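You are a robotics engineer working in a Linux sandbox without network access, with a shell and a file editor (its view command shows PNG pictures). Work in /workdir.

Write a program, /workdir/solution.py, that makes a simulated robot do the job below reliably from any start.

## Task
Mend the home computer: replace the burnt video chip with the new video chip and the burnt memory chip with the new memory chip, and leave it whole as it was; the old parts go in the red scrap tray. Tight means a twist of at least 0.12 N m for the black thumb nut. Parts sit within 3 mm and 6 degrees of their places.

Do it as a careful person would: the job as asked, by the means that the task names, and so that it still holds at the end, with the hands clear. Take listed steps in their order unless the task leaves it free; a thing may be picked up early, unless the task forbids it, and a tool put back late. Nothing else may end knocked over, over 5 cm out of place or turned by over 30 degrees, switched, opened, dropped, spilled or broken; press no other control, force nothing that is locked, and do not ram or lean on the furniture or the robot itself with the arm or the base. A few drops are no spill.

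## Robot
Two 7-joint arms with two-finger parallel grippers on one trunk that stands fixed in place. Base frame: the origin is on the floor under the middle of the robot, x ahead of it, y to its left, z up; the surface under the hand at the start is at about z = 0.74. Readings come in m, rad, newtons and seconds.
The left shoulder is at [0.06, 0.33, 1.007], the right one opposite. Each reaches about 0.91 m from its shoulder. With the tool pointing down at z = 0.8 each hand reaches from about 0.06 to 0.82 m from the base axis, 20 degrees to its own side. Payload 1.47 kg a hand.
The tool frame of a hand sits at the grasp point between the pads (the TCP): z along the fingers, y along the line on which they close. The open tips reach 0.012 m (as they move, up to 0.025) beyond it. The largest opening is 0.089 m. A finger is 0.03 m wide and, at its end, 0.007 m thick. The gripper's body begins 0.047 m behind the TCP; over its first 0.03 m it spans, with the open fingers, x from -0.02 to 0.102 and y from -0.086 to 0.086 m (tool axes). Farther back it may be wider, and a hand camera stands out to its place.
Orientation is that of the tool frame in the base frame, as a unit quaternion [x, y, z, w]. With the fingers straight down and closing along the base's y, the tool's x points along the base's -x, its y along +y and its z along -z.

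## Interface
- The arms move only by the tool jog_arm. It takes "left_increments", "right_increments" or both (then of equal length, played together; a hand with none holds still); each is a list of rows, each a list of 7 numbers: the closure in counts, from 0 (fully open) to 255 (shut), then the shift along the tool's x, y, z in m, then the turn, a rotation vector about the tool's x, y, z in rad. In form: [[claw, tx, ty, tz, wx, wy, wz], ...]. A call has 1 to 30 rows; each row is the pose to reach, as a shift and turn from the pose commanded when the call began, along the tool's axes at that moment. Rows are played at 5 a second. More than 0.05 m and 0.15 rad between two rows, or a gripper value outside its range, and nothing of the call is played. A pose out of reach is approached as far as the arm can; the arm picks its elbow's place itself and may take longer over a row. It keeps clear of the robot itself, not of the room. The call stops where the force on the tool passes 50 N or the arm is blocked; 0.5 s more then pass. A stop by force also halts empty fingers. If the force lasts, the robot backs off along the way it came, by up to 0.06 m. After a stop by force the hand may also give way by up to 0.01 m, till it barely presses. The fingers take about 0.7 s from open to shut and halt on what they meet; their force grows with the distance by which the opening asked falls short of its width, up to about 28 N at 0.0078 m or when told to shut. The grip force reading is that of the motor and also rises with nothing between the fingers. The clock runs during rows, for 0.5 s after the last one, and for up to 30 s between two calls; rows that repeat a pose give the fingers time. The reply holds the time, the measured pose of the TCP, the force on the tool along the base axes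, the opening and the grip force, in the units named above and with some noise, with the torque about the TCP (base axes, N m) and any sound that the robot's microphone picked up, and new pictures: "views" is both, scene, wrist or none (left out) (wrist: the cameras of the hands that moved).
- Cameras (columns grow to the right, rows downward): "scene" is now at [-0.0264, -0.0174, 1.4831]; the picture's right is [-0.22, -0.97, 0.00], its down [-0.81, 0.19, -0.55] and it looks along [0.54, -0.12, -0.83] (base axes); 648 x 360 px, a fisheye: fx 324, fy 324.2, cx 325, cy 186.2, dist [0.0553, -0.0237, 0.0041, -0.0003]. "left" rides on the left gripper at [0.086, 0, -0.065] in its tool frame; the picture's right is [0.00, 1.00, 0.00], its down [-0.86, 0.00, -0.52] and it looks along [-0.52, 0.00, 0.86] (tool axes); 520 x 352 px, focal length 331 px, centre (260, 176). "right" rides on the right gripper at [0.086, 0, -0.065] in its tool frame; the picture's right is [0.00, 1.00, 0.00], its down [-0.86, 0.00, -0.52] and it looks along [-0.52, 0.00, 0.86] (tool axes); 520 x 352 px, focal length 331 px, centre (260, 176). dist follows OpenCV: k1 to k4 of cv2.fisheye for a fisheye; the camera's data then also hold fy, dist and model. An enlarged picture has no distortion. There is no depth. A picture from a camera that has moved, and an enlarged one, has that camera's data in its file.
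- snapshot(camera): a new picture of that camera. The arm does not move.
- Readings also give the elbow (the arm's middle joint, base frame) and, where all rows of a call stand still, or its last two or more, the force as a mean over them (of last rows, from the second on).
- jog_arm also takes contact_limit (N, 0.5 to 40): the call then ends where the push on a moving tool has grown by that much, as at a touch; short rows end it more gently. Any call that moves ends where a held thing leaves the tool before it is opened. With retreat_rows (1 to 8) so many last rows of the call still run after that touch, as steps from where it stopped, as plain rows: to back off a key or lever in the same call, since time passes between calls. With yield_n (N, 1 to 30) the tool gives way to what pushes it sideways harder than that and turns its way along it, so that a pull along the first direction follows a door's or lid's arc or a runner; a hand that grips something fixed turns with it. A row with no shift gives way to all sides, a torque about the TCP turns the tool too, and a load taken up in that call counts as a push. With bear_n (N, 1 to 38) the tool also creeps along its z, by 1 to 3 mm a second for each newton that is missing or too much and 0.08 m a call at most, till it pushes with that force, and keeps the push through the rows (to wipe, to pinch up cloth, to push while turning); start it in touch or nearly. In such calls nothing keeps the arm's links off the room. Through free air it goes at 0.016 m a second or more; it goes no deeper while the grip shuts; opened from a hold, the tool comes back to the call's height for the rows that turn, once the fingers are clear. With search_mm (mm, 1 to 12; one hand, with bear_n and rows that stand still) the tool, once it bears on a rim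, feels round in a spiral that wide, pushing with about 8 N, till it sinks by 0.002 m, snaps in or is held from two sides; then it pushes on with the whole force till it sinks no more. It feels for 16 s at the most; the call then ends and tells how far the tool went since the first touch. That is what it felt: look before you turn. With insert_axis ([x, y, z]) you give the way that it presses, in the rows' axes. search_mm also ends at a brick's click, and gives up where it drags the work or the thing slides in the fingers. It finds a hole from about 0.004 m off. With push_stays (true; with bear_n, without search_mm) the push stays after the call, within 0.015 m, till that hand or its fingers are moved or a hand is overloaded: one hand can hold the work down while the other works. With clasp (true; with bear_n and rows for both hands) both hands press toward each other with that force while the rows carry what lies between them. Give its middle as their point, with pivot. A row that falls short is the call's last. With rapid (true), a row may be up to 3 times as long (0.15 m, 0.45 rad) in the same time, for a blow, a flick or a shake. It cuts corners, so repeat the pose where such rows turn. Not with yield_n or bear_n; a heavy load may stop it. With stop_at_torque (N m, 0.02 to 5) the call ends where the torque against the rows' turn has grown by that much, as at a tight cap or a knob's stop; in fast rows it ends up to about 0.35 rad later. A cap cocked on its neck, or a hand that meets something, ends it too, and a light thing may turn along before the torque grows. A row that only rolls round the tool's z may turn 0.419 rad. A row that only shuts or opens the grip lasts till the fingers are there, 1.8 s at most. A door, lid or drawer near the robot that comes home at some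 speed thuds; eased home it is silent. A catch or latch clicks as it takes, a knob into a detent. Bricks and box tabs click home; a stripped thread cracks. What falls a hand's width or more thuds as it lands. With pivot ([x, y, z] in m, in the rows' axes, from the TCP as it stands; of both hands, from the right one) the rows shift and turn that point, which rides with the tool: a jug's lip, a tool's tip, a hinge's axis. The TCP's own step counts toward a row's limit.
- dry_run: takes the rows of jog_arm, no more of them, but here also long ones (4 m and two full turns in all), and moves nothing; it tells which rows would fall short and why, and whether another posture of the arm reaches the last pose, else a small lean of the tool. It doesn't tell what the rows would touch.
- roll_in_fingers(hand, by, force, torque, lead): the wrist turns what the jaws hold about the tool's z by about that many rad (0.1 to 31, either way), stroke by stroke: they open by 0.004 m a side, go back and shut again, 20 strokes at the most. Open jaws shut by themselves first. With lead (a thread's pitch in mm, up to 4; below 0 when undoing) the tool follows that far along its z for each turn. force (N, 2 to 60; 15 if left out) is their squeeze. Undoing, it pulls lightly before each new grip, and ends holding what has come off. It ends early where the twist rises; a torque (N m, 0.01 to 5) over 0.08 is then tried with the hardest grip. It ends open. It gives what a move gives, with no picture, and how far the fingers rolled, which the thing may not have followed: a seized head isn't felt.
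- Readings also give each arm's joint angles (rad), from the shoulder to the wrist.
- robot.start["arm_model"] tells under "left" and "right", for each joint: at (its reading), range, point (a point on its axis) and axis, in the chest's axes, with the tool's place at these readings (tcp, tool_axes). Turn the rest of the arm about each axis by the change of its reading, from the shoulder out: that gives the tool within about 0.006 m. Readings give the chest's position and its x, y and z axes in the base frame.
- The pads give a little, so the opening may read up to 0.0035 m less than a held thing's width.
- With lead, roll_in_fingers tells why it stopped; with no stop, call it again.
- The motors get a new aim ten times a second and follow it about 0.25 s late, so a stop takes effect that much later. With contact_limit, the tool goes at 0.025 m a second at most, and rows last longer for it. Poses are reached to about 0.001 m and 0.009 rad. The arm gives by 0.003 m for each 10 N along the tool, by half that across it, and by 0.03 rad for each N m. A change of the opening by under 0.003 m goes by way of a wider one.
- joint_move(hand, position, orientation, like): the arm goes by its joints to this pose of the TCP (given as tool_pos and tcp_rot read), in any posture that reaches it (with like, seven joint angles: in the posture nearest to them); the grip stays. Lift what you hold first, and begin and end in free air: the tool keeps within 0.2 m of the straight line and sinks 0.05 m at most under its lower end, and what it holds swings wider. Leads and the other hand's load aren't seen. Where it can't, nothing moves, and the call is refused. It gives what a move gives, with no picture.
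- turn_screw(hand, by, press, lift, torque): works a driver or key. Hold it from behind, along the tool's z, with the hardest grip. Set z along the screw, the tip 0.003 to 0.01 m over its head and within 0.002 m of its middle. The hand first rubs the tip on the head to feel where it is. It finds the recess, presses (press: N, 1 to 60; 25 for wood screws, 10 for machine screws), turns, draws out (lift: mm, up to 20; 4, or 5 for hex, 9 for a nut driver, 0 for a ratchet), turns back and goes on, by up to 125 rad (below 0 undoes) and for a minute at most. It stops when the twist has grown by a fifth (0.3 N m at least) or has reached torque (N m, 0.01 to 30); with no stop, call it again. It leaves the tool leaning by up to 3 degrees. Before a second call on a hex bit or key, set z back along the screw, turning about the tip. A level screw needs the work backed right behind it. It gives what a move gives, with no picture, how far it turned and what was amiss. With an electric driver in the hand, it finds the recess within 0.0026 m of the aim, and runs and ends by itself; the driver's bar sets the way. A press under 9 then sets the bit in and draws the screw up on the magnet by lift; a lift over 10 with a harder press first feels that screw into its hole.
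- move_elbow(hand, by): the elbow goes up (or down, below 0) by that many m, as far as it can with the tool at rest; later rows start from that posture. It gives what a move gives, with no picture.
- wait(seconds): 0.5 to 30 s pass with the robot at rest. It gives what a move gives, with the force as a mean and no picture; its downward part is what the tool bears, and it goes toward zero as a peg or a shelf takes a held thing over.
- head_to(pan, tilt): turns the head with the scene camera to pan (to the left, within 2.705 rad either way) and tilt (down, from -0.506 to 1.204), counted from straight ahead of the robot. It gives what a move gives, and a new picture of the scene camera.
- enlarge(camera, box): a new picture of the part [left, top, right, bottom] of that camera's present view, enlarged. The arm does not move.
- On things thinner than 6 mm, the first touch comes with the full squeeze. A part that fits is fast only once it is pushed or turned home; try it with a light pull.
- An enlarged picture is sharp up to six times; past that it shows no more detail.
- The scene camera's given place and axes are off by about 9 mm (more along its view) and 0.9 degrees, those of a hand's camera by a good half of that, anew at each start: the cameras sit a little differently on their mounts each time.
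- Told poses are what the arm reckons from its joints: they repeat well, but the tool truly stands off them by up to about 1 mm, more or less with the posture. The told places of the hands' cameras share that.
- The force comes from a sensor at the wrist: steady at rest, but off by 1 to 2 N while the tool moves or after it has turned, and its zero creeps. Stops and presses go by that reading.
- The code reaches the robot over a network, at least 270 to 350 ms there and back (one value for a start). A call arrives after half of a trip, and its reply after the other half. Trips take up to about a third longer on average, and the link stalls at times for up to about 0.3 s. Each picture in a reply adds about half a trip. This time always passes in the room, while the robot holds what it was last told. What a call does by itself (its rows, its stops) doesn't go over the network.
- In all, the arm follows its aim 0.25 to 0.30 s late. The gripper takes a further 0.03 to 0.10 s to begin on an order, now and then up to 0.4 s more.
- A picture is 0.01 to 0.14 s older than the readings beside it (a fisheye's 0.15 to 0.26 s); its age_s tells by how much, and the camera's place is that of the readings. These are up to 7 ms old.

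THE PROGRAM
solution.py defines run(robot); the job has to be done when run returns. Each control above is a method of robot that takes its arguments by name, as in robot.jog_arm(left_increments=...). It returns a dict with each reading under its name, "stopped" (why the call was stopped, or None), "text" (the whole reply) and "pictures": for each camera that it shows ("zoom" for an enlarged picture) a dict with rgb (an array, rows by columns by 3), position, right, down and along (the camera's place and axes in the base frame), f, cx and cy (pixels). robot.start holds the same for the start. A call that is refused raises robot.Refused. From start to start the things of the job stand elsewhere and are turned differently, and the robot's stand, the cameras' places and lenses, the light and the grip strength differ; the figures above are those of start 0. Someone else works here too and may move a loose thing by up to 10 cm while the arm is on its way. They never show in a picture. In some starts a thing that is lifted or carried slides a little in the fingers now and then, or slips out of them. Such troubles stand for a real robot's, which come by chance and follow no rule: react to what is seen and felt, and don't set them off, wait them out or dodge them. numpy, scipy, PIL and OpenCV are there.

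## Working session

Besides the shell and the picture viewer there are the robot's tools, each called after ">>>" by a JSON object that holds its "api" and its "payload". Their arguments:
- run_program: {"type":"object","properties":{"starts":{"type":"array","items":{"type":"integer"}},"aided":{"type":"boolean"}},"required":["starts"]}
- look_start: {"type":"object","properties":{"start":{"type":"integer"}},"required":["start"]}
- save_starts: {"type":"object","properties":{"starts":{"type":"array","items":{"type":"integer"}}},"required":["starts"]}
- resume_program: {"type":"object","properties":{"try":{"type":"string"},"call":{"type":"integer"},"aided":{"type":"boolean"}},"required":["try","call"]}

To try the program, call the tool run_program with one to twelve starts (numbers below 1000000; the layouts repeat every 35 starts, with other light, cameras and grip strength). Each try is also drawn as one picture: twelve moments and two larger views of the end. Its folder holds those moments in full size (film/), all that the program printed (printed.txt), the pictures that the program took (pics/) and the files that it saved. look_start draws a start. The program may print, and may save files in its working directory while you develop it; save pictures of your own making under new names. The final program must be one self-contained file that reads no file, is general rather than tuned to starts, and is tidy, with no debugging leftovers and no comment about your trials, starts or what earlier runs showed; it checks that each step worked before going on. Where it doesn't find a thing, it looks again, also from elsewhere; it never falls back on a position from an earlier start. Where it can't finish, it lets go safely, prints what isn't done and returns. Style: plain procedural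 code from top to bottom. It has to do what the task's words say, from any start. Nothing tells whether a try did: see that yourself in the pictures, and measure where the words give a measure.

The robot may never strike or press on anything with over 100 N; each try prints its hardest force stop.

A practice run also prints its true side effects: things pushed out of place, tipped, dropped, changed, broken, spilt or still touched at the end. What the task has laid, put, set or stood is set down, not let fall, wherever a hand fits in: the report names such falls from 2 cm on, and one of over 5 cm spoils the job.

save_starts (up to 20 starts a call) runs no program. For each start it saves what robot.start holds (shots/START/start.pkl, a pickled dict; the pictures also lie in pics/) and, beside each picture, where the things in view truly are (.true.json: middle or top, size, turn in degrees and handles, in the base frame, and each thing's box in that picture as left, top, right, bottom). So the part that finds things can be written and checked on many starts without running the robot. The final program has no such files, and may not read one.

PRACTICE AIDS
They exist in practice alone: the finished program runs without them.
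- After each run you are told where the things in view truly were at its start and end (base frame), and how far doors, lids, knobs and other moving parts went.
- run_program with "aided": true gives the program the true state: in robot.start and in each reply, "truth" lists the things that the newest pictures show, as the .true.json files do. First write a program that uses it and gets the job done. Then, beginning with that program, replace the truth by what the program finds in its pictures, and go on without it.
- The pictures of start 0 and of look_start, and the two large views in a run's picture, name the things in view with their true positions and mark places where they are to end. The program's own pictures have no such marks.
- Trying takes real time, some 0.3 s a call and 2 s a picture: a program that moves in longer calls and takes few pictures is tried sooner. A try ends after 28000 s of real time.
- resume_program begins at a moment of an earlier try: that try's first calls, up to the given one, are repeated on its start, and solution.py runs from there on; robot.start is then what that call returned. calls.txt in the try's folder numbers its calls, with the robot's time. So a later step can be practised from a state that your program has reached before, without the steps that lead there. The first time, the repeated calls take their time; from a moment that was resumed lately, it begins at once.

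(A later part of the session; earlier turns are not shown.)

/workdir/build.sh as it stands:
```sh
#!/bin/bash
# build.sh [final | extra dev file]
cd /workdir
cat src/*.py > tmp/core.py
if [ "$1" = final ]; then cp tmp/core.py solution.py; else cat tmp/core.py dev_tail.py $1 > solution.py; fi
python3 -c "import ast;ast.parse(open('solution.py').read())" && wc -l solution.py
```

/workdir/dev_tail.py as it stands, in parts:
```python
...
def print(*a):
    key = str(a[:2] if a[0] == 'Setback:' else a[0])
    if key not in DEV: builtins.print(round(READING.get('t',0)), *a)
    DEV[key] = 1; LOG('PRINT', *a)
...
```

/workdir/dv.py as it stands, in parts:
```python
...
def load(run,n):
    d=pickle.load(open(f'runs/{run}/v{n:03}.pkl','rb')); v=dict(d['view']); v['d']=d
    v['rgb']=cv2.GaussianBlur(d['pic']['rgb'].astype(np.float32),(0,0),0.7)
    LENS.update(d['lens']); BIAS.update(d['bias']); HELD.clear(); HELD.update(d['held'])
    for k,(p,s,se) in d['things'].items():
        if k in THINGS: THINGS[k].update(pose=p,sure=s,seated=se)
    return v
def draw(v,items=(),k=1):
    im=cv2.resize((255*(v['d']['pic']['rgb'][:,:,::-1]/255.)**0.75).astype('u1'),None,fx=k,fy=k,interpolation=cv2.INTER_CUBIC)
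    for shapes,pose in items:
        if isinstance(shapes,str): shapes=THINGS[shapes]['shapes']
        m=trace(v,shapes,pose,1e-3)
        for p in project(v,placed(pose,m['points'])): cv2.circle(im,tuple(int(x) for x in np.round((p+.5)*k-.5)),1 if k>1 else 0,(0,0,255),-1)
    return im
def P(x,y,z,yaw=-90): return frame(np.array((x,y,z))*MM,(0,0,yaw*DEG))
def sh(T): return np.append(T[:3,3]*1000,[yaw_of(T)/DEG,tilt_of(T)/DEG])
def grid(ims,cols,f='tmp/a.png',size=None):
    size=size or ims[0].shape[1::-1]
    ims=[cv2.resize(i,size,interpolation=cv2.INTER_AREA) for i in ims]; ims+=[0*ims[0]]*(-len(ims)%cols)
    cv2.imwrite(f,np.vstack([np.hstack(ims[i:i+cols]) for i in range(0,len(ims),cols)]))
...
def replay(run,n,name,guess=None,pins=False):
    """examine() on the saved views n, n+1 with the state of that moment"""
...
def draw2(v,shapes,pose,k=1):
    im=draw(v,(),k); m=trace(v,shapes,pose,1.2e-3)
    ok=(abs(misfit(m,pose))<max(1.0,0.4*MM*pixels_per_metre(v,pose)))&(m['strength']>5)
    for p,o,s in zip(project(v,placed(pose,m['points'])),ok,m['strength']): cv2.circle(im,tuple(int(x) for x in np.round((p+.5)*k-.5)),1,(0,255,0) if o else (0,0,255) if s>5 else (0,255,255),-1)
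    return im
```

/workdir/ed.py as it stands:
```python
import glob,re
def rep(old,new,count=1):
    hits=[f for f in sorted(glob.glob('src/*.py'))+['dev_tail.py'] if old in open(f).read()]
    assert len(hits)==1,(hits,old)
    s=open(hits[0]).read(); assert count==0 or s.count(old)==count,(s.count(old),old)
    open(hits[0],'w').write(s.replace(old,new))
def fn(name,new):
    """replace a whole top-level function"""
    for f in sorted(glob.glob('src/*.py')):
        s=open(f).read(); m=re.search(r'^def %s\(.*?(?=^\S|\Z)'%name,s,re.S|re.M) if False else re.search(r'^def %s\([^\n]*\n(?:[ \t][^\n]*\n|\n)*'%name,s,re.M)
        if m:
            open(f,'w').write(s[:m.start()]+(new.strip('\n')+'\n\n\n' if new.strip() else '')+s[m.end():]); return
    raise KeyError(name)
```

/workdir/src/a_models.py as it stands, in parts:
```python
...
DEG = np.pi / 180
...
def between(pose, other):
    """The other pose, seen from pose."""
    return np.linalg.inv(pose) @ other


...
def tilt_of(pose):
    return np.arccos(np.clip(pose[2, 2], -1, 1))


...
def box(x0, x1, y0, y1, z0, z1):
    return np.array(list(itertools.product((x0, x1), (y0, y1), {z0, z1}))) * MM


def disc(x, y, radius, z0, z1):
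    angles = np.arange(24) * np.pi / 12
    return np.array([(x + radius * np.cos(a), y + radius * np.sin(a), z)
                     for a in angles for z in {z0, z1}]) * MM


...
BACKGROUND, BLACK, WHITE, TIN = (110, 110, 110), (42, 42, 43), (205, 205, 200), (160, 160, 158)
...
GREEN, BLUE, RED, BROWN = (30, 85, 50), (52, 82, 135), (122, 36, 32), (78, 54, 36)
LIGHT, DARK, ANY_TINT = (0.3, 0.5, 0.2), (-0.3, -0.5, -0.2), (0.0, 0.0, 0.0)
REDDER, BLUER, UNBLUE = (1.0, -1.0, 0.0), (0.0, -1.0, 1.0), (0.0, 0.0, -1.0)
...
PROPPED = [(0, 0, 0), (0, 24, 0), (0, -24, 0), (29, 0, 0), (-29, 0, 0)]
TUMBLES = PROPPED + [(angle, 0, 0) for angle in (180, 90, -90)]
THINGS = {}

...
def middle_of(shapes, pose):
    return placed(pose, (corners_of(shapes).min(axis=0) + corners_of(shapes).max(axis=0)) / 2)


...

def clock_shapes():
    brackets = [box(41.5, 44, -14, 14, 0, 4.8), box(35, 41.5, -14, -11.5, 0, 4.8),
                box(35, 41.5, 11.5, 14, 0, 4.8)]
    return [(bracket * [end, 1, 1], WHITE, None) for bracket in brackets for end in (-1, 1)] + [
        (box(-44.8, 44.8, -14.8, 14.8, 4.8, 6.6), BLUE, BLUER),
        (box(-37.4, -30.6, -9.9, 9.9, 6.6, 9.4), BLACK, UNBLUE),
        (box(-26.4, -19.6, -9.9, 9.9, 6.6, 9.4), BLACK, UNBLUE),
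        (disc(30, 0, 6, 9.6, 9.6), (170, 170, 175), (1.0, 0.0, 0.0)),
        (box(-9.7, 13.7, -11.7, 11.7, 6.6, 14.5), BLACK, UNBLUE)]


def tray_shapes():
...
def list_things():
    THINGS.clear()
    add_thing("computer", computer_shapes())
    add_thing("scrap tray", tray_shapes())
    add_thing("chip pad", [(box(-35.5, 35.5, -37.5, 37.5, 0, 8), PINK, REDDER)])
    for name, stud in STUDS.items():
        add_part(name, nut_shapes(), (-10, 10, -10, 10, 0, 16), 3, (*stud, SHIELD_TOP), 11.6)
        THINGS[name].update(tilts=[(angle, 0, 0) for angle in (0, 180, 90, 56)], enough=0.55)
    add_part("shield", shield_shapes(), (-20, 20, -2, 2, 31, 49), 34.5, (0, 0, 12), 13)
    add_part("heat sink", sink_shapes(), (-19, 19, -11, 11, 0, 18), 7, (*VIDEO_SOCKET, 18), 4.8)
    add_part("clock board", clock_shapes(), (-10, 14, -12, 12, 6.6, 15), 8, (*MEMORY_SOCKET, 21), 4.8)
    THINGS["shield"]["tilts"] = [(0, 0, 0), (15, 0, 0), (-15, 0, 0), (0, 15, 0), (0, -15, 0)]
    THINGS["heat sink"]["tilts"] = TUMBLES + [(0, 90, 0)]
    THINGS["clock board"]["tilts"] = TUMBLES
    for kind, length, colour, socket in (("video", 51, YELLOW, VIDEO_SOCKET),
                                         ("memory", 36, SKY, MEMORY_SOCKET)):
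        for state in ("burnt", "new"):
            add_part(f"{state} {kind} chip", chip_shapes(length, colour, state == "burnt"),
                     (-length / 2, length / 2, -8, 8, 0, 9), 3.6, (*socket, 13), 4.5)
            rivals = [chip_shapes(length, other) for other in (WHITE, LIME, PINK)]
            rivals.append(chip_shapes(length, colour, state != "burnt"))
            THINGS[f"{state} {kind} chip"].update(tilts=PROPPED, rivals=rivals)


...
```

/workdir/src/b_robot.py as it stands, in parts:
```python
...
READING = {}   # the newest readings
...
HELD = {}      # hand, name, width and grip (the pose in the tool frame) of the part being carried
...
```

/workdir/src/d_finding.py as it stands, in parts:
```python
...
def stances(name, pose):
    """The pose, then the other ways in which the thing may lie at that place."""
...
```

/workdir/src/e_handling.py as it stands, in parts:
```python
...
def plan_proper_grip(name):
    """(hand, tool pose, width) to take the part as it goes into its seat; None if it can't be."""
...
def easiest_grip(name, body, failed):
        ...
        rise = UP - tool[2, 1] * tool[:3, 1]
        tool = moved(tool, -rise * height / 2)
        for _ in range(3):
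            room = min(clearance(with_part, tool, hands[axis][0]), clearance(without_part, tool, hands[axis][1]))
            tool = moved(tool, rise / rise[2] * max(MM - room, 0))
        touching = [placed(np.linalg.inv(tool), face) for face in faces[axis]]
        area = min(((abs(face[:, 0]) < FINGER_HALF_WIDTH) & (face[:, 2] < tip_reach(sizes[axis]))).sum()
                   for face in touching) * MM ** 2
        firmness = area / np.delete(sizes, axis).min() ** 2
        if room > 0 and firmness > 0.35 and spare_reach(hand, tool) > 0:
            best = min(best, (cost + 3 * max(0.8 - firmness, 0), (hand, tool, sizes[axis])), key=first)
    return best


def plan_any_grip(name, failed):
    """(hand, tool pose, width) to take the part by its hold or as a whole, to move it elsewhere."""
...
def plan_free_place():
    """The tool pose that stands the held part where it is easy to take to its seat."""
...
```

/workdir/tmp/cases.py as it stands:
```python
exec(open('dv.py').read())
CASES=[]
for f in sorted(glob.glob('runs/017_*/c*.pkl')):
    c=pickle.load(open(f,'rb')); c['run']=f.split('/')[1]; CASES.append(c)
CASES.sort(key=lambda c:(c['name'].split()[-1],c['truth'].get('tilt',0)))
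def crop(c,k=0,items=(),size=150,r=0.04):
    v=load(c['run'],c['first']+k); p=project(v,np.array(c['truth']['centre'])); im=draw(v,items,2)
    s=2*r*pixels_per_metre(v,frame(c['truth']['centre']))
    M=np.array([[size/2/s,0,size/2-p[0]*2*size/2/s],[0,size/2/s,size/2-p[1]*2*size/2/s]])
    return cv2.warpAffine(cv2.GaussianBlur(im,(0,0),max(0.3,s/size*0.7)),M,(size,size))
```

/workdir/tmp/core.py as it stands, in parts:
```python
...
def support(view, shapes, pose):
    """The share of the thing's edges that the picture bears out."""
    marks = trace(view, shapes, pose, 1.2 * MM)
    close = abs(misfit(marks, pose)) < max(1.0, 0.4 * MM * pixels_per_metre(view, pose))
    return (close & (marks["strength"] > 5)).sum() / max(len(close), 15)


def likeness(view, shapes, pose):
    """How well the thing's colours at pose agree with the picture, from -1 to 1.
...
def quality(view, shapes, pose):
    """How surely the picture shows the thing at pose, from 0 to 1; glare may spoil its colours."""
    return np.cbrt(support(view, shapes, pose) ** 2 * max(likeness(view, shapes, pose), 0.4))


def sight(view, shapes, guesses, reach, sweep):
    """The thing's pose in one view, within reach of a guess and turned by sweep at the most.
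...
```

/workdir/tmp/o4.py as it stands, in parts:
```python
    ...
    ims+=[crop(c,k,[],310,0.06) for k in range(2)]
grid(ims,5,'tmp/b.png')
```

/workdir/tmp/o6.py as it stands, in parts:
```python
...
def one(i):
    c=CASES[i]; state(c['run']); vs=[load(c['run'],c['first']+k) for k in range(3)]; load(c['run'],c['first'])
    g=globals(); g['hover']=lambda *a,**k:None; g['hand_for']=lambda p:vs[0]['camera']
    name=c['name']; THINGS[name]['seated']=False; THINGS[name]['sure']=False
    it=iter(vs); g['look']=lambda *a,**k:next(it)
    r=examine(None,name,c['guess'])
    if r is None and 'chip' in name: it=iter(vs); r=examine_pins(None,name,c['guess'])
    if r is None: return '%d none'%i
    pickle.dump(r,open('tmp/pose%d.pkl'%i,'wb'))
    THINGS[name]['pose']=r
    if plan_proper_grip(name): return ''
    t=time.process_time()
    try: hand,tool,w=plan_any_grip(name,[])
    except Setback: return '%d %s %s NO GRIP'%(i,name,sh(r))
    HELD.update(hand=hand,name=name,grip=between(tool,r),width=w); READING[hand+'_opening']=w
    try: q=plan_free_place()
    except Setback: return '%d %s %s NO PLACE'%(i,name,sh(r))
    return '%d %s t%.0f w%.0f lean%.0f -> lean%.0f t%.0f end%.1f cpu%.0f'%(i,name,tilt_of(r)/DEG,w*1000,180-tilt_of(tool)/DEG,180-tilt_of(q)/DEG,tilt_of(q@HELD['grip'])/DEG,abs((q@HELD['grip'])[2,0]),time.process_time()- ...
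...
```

View /workdir/tmp/a.png

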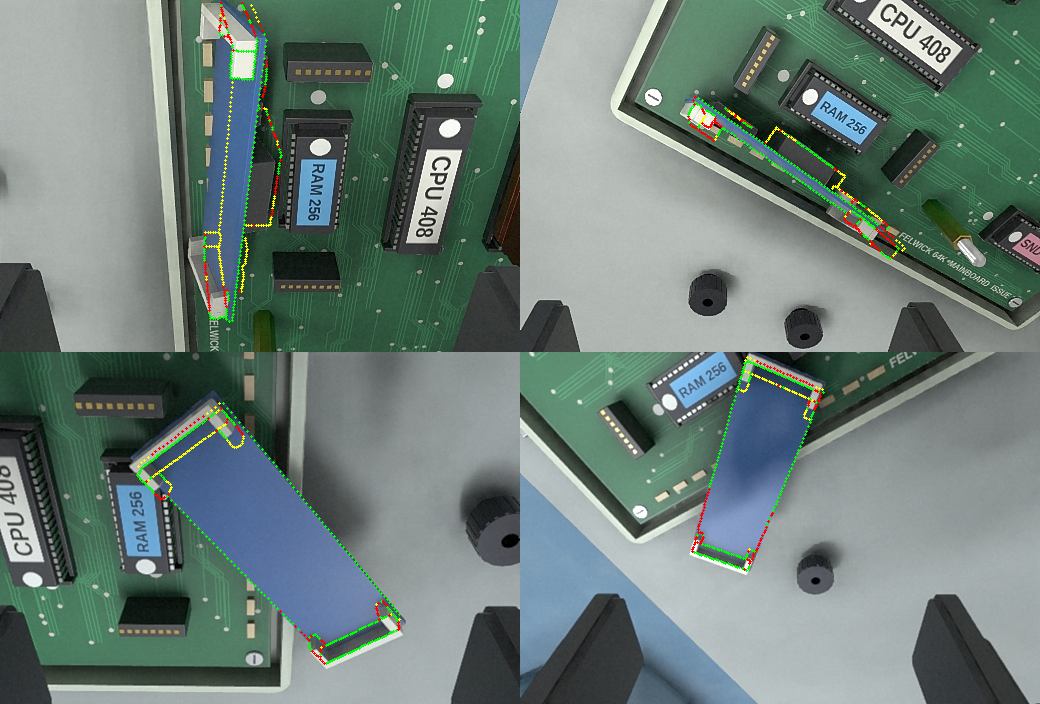

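```bash
cd /workdir && cat > tmp/q4.py <<'EOF'
exec(open('dv.py').read())
ims=[]
for run,n,c in (('020_start44',114,(235,45)),('020_start44',114,(215,280)),('020_start42',65,(180,95)),('020_start42',65,(355,280)),('020_start44',115,(190,120)),('020_start44',115,(345,220))):
    v=load(run,n); im=draw(v); ims.append(cv2.resize(cv2.getRectSubPix(im,(110,100),c),None,fx=4,fy=4,interpolation=cv2.INTER_CUBIC))
grid(ims,3)
EOF
python3 tmp/q4.py; grep -h "examine clock" runs/020_start4[24]/log.txt | cut -c1-200 | head -20; python3 - <<'EOF'
exec(open('tmp/cases.py').read())
for i,c in enumerate(CASES):
    if 'clock' in c['name']: print(i,c['run'],c['first'],c['truth'].get('tilt'),c['truth']['size'])
EOF
```

```text
 973.1  examine clock board (450.3 9.2 740.0 y-90.0 t0.0) True -> (450.3 9.3 740.0 y-90.0 t0.0) T[[450   9 747] y-90.0 t0 z[0.74, 0.755]] 
1003.1  examine clock board (517.4 14.6 740.0 y-90.0 t0.0) False -> (528.4 10.6 746.9 y-106.2 t28.4) T[[532   9 753] y-106.0 t28 z[0.74, 0.767]] 
1039.0  examine clock board (450.3 10.2 740.0 y-90.5 t0.0) False -> (451.8 10.4 740.0 y-89.0 t0.0) T[[452  10 747] y-89.0 t0 z[0.74, 0.755]] 
1065.5  examine clock board (630.1 25.7 762.0 y-89.5 t0.0) False -> None T[[590  27 765] y-51.0 t174 z[0.753, 0.777]] cpu3.5
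1099.5  examine clock board (594.7 26.9 752.0 y0.0 t0.0) False -> None T[[590  27 765] y-51.0 t174 z[0.753, 0.777]] cpu9.9
1109.4  examine clock board (592.0 146.4 740.0 y0.0 t0.0) False -> None T[[590  27 765] y-51.0 t174 z[0.753, 0.777]] cpu3.3
1119.3  examine clock board (782.6 132.0 740.0 y0.0 t0.0) False -> None T[[590  27 765] y-51.0 t174 z[0.753, 0.777]] cpu3.6
1130.3  examine clock board (408.8 182.1 740.0 y-82.5 t0.0) False -> None T[[590  27 765] y-51.0 t174 z[0.753, 0.777]] cpu3.4
1137.7  examine clock board (401.8 308.1 740.0 y102.5 t0.0) False -> None T[[590  27 765] y-51.0 t174 z[0.753, 0.777]] cpu3.1
1171.3  examine clock board (736.1 162.8 754.5 y-97.5 t-0.0) False -> None T[[590  27 765] y-51.0 t174 z[0.753, 0.777]] cpu2.9
1178.6  examine clock board (654.1 162.8 754.5 y-97.5 t-0.0) False -> None T[[590  27 765] y-51.0 t174 z[0.753, 0.777]] cpu2.9
1201.4  examine clock board (829.7 205.4 754.8 y172.5 t90.0) False -> None T[[590  27 765] y-51.0 t174 z[0.753, 0.777]] cpu3.0
1218.7  examine clock board (835.6 148.6 754.5 y-172.5 t0.0) False -> None T[[590  27 765] y-51.0 t174 z[0.753, 0.777]] cpu8.4
1245.0  examine clock board (525.0 174.8 740.0 y-97.5 t0.0) False -> None T[[590  27 765] y-51.0 t174 z[0.753, 0.777]] cpu2.9
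1251.6  examine clock board (457.7 202.1 754.8 y22.5 t90.0) False -> None T[[590  27 765] y-51.0 t174 z[0.753, 0.777]] cpu3.0
1283.2  examine clock board (837.8 157.1 754.5 y17.5 t0.0) False -> None T[[590  27 765] y-51.0 t174 z[0.753, 0.777]] cpu9.2
1297.7  examine clock board (835.8 237.1 754.5 y177.5 t0.0) False -> None T[[590  27 765] y-51.0 t174 z[0.753, 0.777]] cpu3.2
1319.3  examine clock board (525.1 281.7 754.8 y90.0 t90.0) False -> None T[[590  27 765] y-51.0 t174 z[0.753, 0.777]] cpu2.9
1326.3  examine clock board (525.1 245.7 754.8 y-90.0 t90.0) False -> None T[[590  27 765] y-51.0 t174 z[0.753, 0.777]] cpu3.2
1352.0  examine clock board (875.2 -304.6 754.8 y110.0 t90.0) False -> None T[[590  27 765] y-51.0 t174 z[0.753, 0.777]] cpu2.7
0 017_start27 71 0 [0.09, 0.03, 0.015]
1 017_start7 62 0 [0.09, 0.03, 0.015]
2 017_start31 65 5 [0.09, 0.03, 0.015]
3 017_start29 59 10 [0.09, 0.03, 0.015]
4 017_start13 63 12 [0.09, 0.03, 0.015]
5 017_start22 47 13 [0.09, 0.03, 0.015]
6 017_start30 53 13 [0.09, 0.03, 0.015]
7 017_start18 65 25 [0.09, 0.03, 0.015]
8 017_start1 59 180 [0.09, 0.03, 0.015]
9 017_start16 65 180 [0.09, 0.03, 0.015]
10 017_start26 53 180 [0.09, 0.03, 0.015]
11 017_start28 62 180 [0.09, 0.03, 0.015]
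```

View /workdir/tmp/a.png

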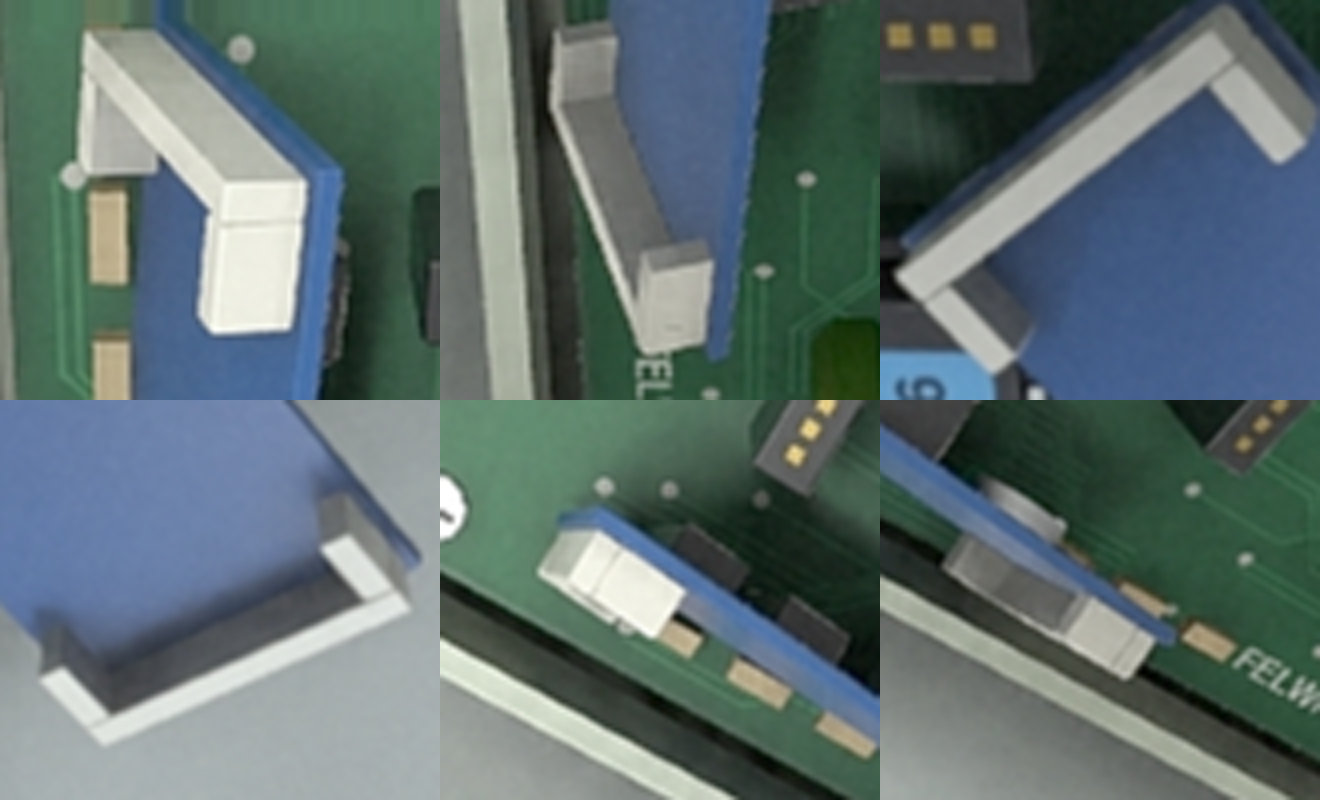

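```bash
cd /workdir && cat > tmp/p5.py <<'EOF'
from ed import *
fn('clock_shapes','''
def clock_shapes():
    bracket = [box(41.5, 44, -14, 14, 0, 4.8), box(35, 44, -14, -11.5, 0, 4.8), box(35, 44, 11.5, 14, 0, 4.8)]
    walls = [wall * [end, 1, 1] for wall in bracket for end in (-1, 1)]
    return [(wall * [1, 1, 0], WHITE, LIGHT) for wall in walls] + [(wall, TIN, None) for wall in walls] + [
        (box(-44.8, 44.8, -14.8, 14.8, 4.8, 6.6), BLUE, BLUER),
        (box(-37.4, -30.6, -9.9, 9.9, 6.6, 9.4), BLACK, UNBLUE),
        (box(-26.4, -19.6, -9.9, 9.9, 6.6, 9.4), BLACK, UNBLUE),
        (disc(30, 0, 6, 9.6, 9.6), (170, 170, 175), (1.0, 0.0, 0.0)),
        (box(-9.7, 13.7, -11.7, 11.7, 6.6, 14.5), BLACK, UNBLUE)]
''')
rep('''TUMBLES = PROPPED + [(angle, 0, 0) for angle in (180, 90, -90)]
''','')
rep('''    THINGS["heat sink"]["tilts"] = TUMBLES + [(0, 90, 0)]
    THINGS["clock board"]["tilts"] = TUMBLES
''','''    THINGS["heat sink"]["tilts"] = PROPPED + [(180, 0, 0), (90, 0, 0), (-90, 0, 0), (0, 90, 0)]
    THINGS["clock board"]["tilts"] = PROPPED + [(180, 0, 0), (110, 0, 0), (-110, 0, 0)]
''')
EOF
PYTHONPATH=. python3 tmp/p5.py; cat > tmp/q3.py <<'EOF'
exec(open('dv.py').read())
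ims=[]; name='clock board'; shapes=THINGS[name]['shapes']
for run,n,g in (('020_start44',114,P(563.2,-25,752,0)),('020_start42',65,P(594.7,26.9,752,0))):
    v=load(run,n); p=sight(v,shapes,stances(name,g),0.03,np.pi); ims.append(draw2(v,shapes,p)); print(sh(p),support(v,shapes,p),likeness(v,shapes,p))
    v=load(run,n+1); p=sight(v,shapes,[p],0.02,15*DEG); ims.append(draw2(v,shapes,p)); print(sh(p),support(v,shapes,p),likeness(v,shapes,p))
    r,vs=replay(run,n,name,g); print('->',r is not None and (sh(r),middle_of(shapes,r)*1000,[quality(v,shapes,r) for v in vs]))
grid(ims,2,'tmp/b.png')
EOF
python3 tmp/q3.py; V=1 python3 tmp/b6.py clock | cut -c1-200; python3 tmp/reg.py 019 clock | tail -5
```

```text
[548.29 -17.99 767.34  85.4  109.47] 0.803921568627451 0.8885408
[548.1  -17.83 767.68  85.54 109.41] 0.6746031746031746 0.6750169
-> (array([548.29, -17.59, 768.1 , -94.56, 109.33]), array([555.11, -18.13, 765.7 ]), [np.float64(0.8225613379179294), np.float64(0.756524810576917)])
[590.51  27.39 772.02 129.26 173.56] 0.8985507246376812 0.888962
[590.71  27.07 773.3  129.27 174.36] 0.9228295819935691 0.8864498
-> (array([590.53,  27.24, 772.27, 129.2 , 173.59]), array([589.72,  27.22, 765.07]), [np.float64(0.8961475768806672), np.float64(0.8977518637971724)])
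0 clock board t0 OK e0 t+1 y-0 0.89/0.67/0.81 | e0 t+1 y+0 0.97/0.76/0.90 | e0 t+0 y+0 B0.82/0.67/0.77 0.95/0.76/0.88
1 clock board t0 OK e1 t+1 y-1 0.95/0.93/0.95 | e1 t+1 y-0 0.97/0.93/0.96 | e1 t+1 y-0 B0.95/0.93/0.94 0.96/0.93/0.95
2 clock board t5 OK e1 t+0 y-0 0.95/0.94/0.94 | e0 t+0 y-0 0.96/0.88/0.93 | e1 t+0 y-0 B0.94/0.93/0.94 0.92/0.88/0.90
3 clock board t10 OK e1 t+0 y+0 0.96/0.86/0.93 | e1 t-0 y+0 0.93/0.85/0.90 | e1 t+0 y+0 B0.84/0.86/0.84 0.93/0.85/0.90
4 clock board t12 OK e2 t+0 y+0 0.95/0.90/0.93 | e2 t+0 y+0 0.94/0.92/0.94 | e2 t+0 y+0 B0.94/0.89/0.92 0.93/0.92/0.93
5 clock board t13 OK e1 t-0 y-0 0.93/0.82/0.89 | e0 t+1 y-0 0.89/0.82/0.87 | e0 t+0 y-0 B0.92/0.82/0.89 0.87/0.82/0.85
6 clock board t13 OK e1 t+0 y+1 0.88/0.76/0.84 | e1 t+1 y+1 0.87/0.79/0.85 | e0 t+1 y+0 B0.80/0.76/0.79 0.83/0.79/0.82
7 clock board t25 OK e2 t+0 y-0 0.92/0.79/0.88 | e1 t+1 y-0 0.84/0.84/0.84 | e1 t+1 y-0 B0.91/0.79/0.87 0.84/0.84/0.84
8 clock board t180 OK e1 t-0 y+0 0.93/0.84/0.90 | e0 t-0 y+0 0.92/0.91/0.92 | e0 t-0 y+0 B0.93/0.83/0.90 0.89/0.91/0.90
9 clock board t180 OK e0 t-0 y+0 0.98/0.98/0.98 | e1 t-0 y+0 0.93/0.95/0.94 | e1 t-0 y+0 B0.98/0.98/0.98 0.92/0.95/0.93
10 clock board t180 OK e0 t-0 y+1 0.97/0.97/0.97 | e0 t-0 y+1 0.97/0.96/0.96 | e0 t-0 y+1 B0.97/0.97/0.97 0.96/0.96/0.96
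11 clock board t180 OK e1 t-1 y-1 0.92/0.74/0.86 | e0 t-0 y-1 0.90/0.80/0.87 | e1 t-1 y-0 B0.89/0.73/0.83 0.86/0.80/0.84
12 of 12 cpu 3.3 mean err [0.79 0.81 0.39]
('clock board', 'grip') 10 q min 0.71 mean 0.78 second look 0 mean [ 0.13  0.14 -0.18] sd [0.2  0.42 0.3 ]
('clock board', 'loose') 22 q min 0.44 mean 0.59 second look 14 mean [ 0.9  -0.04 -0.  ] sd [0.62 0.43 0.  ]
('clock board', 'seated') 10 q min 0.75 mean 0.82 second look 0 mean [-0.08  0.01  0.  ] sd [0.12 0.16 0.  ]
```

View /workdir/tmp/b.png

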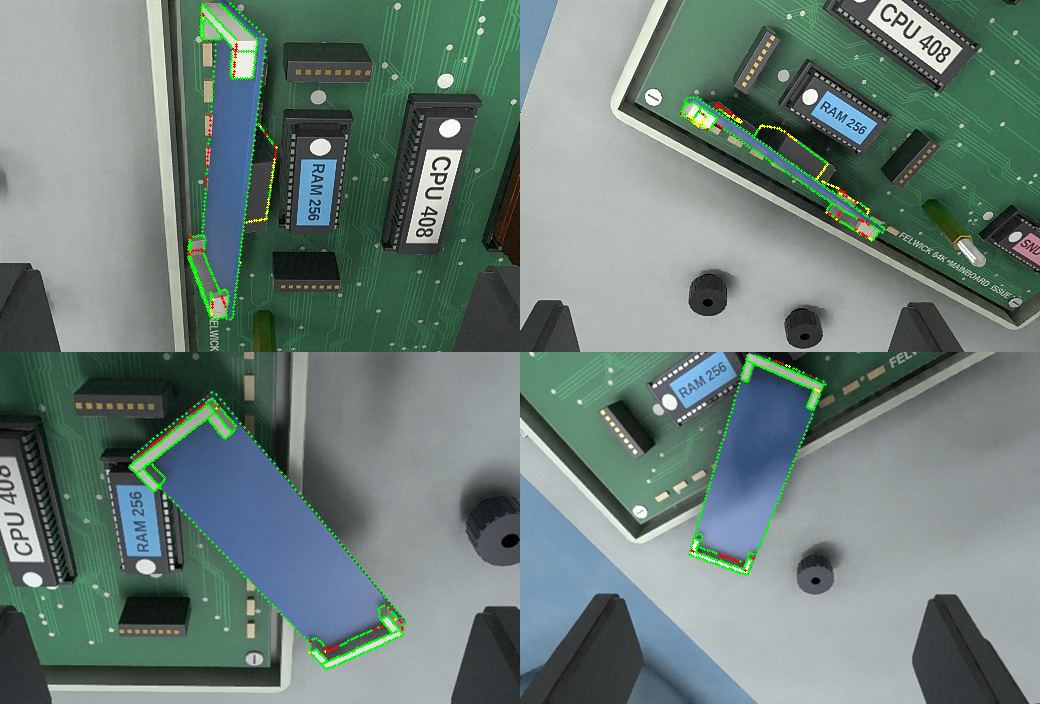

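```bash
cd /workdir && python3 tmp/reg.py 020 clock | tail -5; cat > tmp/o9.py <<'EOF'
exec(open('dv.py').read())
def plan(name):
    p=plan_proper_grip(name)
    if p: return 'proper'
    try:
        h,tool,w=plan_any_grip(name,[])
        HELD.update(hand=h,name=name,grip=between(tool,THINGS[name]['pose']),width=w); READING[h+'_opening']=w
        q=plan_free_place()
        return '%s %s w%.0f askew %.0f -> lean %.0f tilt %.0f'%(h,sh(tool),w*1000,np.arccos(abs(HELD['grip'][1,:3]).max()-1e-9)/DEG,180-tilt_of(q)/DEG,tilt_of(q@HELD['grip'])/DEG)
    except Setback as e: return e
for run,n,name,g in (('020_start38',15,'shield',None),('020_start39',92,'shield',None),('020_start43',22,'shield',None),('020_start40',35,'clock board',None),('020_start44',114,'clock board',P(563.2,-25,752,0)),('020_start42',65,'clock board',P(594.7,26.9,752,0))):
    r,_=replay(run,n,name,g); print(run,name,r is not None and (sh(r),plan(name)))
EOF
python3 tmp/o9.py; python3 tmp/o6.py | grep "NO\|none\|clock\|shield"
```

```text
('clock board', 'grip') 5 q min 0.68 mean 0.84 second look 0 mean [ 0.11  0.2  -0.35] sd [0.15 0.12 0.3 ]
020_start38 shield (array([546.13,  75.31, 764.42,  77.84,  15.06]), 'left [ 544.41   82.95  822.74 -102.    167.61] w4 askew 0 -> lean 3 tilt 0')
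020_start39 shield (array([597.73, 152.84, 757.44,  90.96,  14.21]), 'left [597.76 162.67 817.17 -89.09 179.82] w4 askew 0 -> lean 14 tilt 0')
020_start43 shield (array([483.73,  53.77, 760.74, -85.15,  20.53]), 'left [469.73  52.83 818.8    4.85 179.76] w40 askew 0 -> lean 21 tilt 0')
020_start40 clock board (array([539.91, -26.11, 760.46, -90.14,  38.5 ]), 'left [548.52 -28.19 797.22  -0.12 168.  ] w24 askew 0 -> lean 26 tilt 0')
020_start44 clock board (array([548.29, -17.59, 768.1 , -94.56, 109.33]), Setback('no grip reaches the clock board'))
020_start42 clock board (array([590.53,  27.24, 772.27, 129.2 , 173.59]), 'right [584.79  35.72 783.33 -41.78 119.87] w30 askew 0 -> lean 45 tilt 71')
3 clock board t10 w30 lean0 -> lean10 t0 end0.0 cpu1
4 clock board t12 w24 lean8 -> lean17 t0 end0.0 cpu2
5 clock board t13 w24 lean5 -> lean13 t0 end0.0 cpu2
6 clock board t14 w24 lean7 -> lean12 t0 end0.0 cpu2
7 clock board t26 w24 lean0 -> lean26 t0 end0.0 cpu9
8 clock board t180 w30 lean60 -> lean45 t75 end1.0 cpu15
9 clock board t180 w30 lean24 -> lean60 t96 end1.0 cpu19
10 clock board t180 w30 lean60 -> lean45 t75 end1.0 cpu15
11 clock board [559.35  71.09 754.8  -93.41 179.24] NO GRIP
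14 burnt memory chip [ 675.84 -142.45  741.06 -156.7     0.  ] NO GRIP
19 none
20 burnt video chip [ 831.04 -145.02  754.62  162.12   88.41] NO GRIP
36 burnt memory chip [ 780.18 -108.21  753.     96.59  180.  ] NO GRIP
40 none
52 none
53 none
73 none
84 none
86 none
88 heat sink [617.53 233.87 740.66  75.14  11.33] NO GRIP
90 none
```

```bash
cd /workdir && cat > tmp/p6.py <<'EOF'
from ed import *
rep('''firmness = area / np.delete(sizes, axis).min() ** 2''','''firmness = area / min(*np.delete(sizes, axis), 0.018) ** 2''')
EOF
PYTHONPATH=. python3 tmp/p6.py; python3 tmp/o9.py | grep start44; V=1 python3 tmp/reg.py 019 clock | grep loose | head -5; cat tmp/reg.py
```

```text
020_start44 clock board (array([548.29, -17.59, 768.1 , -94.56, 109.33]), 'left [558.62   4.86 794.61  87.4  149.83] w14 askew 16 -> lean 64 tilt 63')
('clock board', 'loose') 22 q min 0.44 mean 0.59 second look 14 mean [ 0.9  -0.04 -0.  ] sd [0.62 0.43 0.  ]
# regression of "still" checks and in-grip checks on saved runs: reg.py batch name...
exec(open('dv.py').read())
import re,multiprocessing as mp,collections
cv2.setNumThreads(1)
jobs=[]
for d in sorted(glob.glob('runs/%s*'%sys.argv[1])):
    run=d.split('/')[1]; vs=[]; used=set()
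    for l in open(d+'/log.txt'):
        m=re.search(r'sight view(\d+)',l)
        if m: vs.append(int(m[1])); used.add(int(m[1]))
        if 'candidates' in l: used|={int(x) for x in re.findall(r'view(\d+)',l)}
        m=re.search(r' examine ([a-z ]+) \(.*?\) (True|False) \S+ -> (\S+)',l)
        if m and m[2]=='True' and len(vs)==1 and m[3]!='None': jobs.append(('still',run,vs[0],m[1]))
        if m or 'calibrate' in l: vs=[]
    for f in sorted(glob.glob(d+'/v*.pkl')):
        n=int(f[-7:-4])
        if n not in used:
            h=pickle.load(open(f,'rb'))['held']
            if h: jobs.append(('grip',run,n,h['name']))
jobs=[j for j in jobs if len(sys.argv)<3 or any(a in j[3] for a in sys.argv[2:])]
def one(j):
    kind,run,n,name=j; v=load(run,n); s=THINGS[name]['shapes']
    if kind=='still':
        g=THINGS[name]['pose']; st=refine([v],s,g,FLAT); p=sight(v,s,stances(name,g),0.03,np.pi)
        return quality(v,s,st),quality(v,s,p),between(g,st)[:3,3]*1000,'seated' if THINGS[name].get('seated') else 'loose'
    g=v['tool']@HELD['grip']; doubt=SLID_DOWN if name in STUDS else GRIPPED
    ps=[refine([v],s,moved(g,-UP*k*MM),doubt) for k in (0,-2,2,4,6,8)]; sc=[quality(v,s,p)-0.01*c for c,p in enumerate(ps)]
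    return max(sc),max(sc),between(g,ps[np.argmax(sc)])[:3,3]*1000,'grip'
if __name__=='__main__':
    with mp.Pool(2) as P_: R=P_.map(one,jobs,1)
    G=collections.defaultdict(list)
    for j,r in zip(jobs,R):
        G[('nut' if 'nut' in j[3] else j[3],r[3])].append(r)
        if r[0]<max(THINGS[j[3]]['enough']+0.03,r[1]-0.05) and os.environ.get('V'): print(j,'%.2f %.2f'%r[:2],r[2])
    for k,rs in sorted(G.items()):
        q=np.array([r[0] for r in rs]); e=np.array([r[2] for r in rs])
        print(k,len(rs),'q min %.2f mean %.2f'%(q.min(),q.mean()),'second look',sum(r[0]<r[1]-0.05 for r in rs),'mean',e.mean(0),'sd',e.std(0))
```

```bash
cd /workdir && ./build.sh
```

```text
1844 solution.py
```

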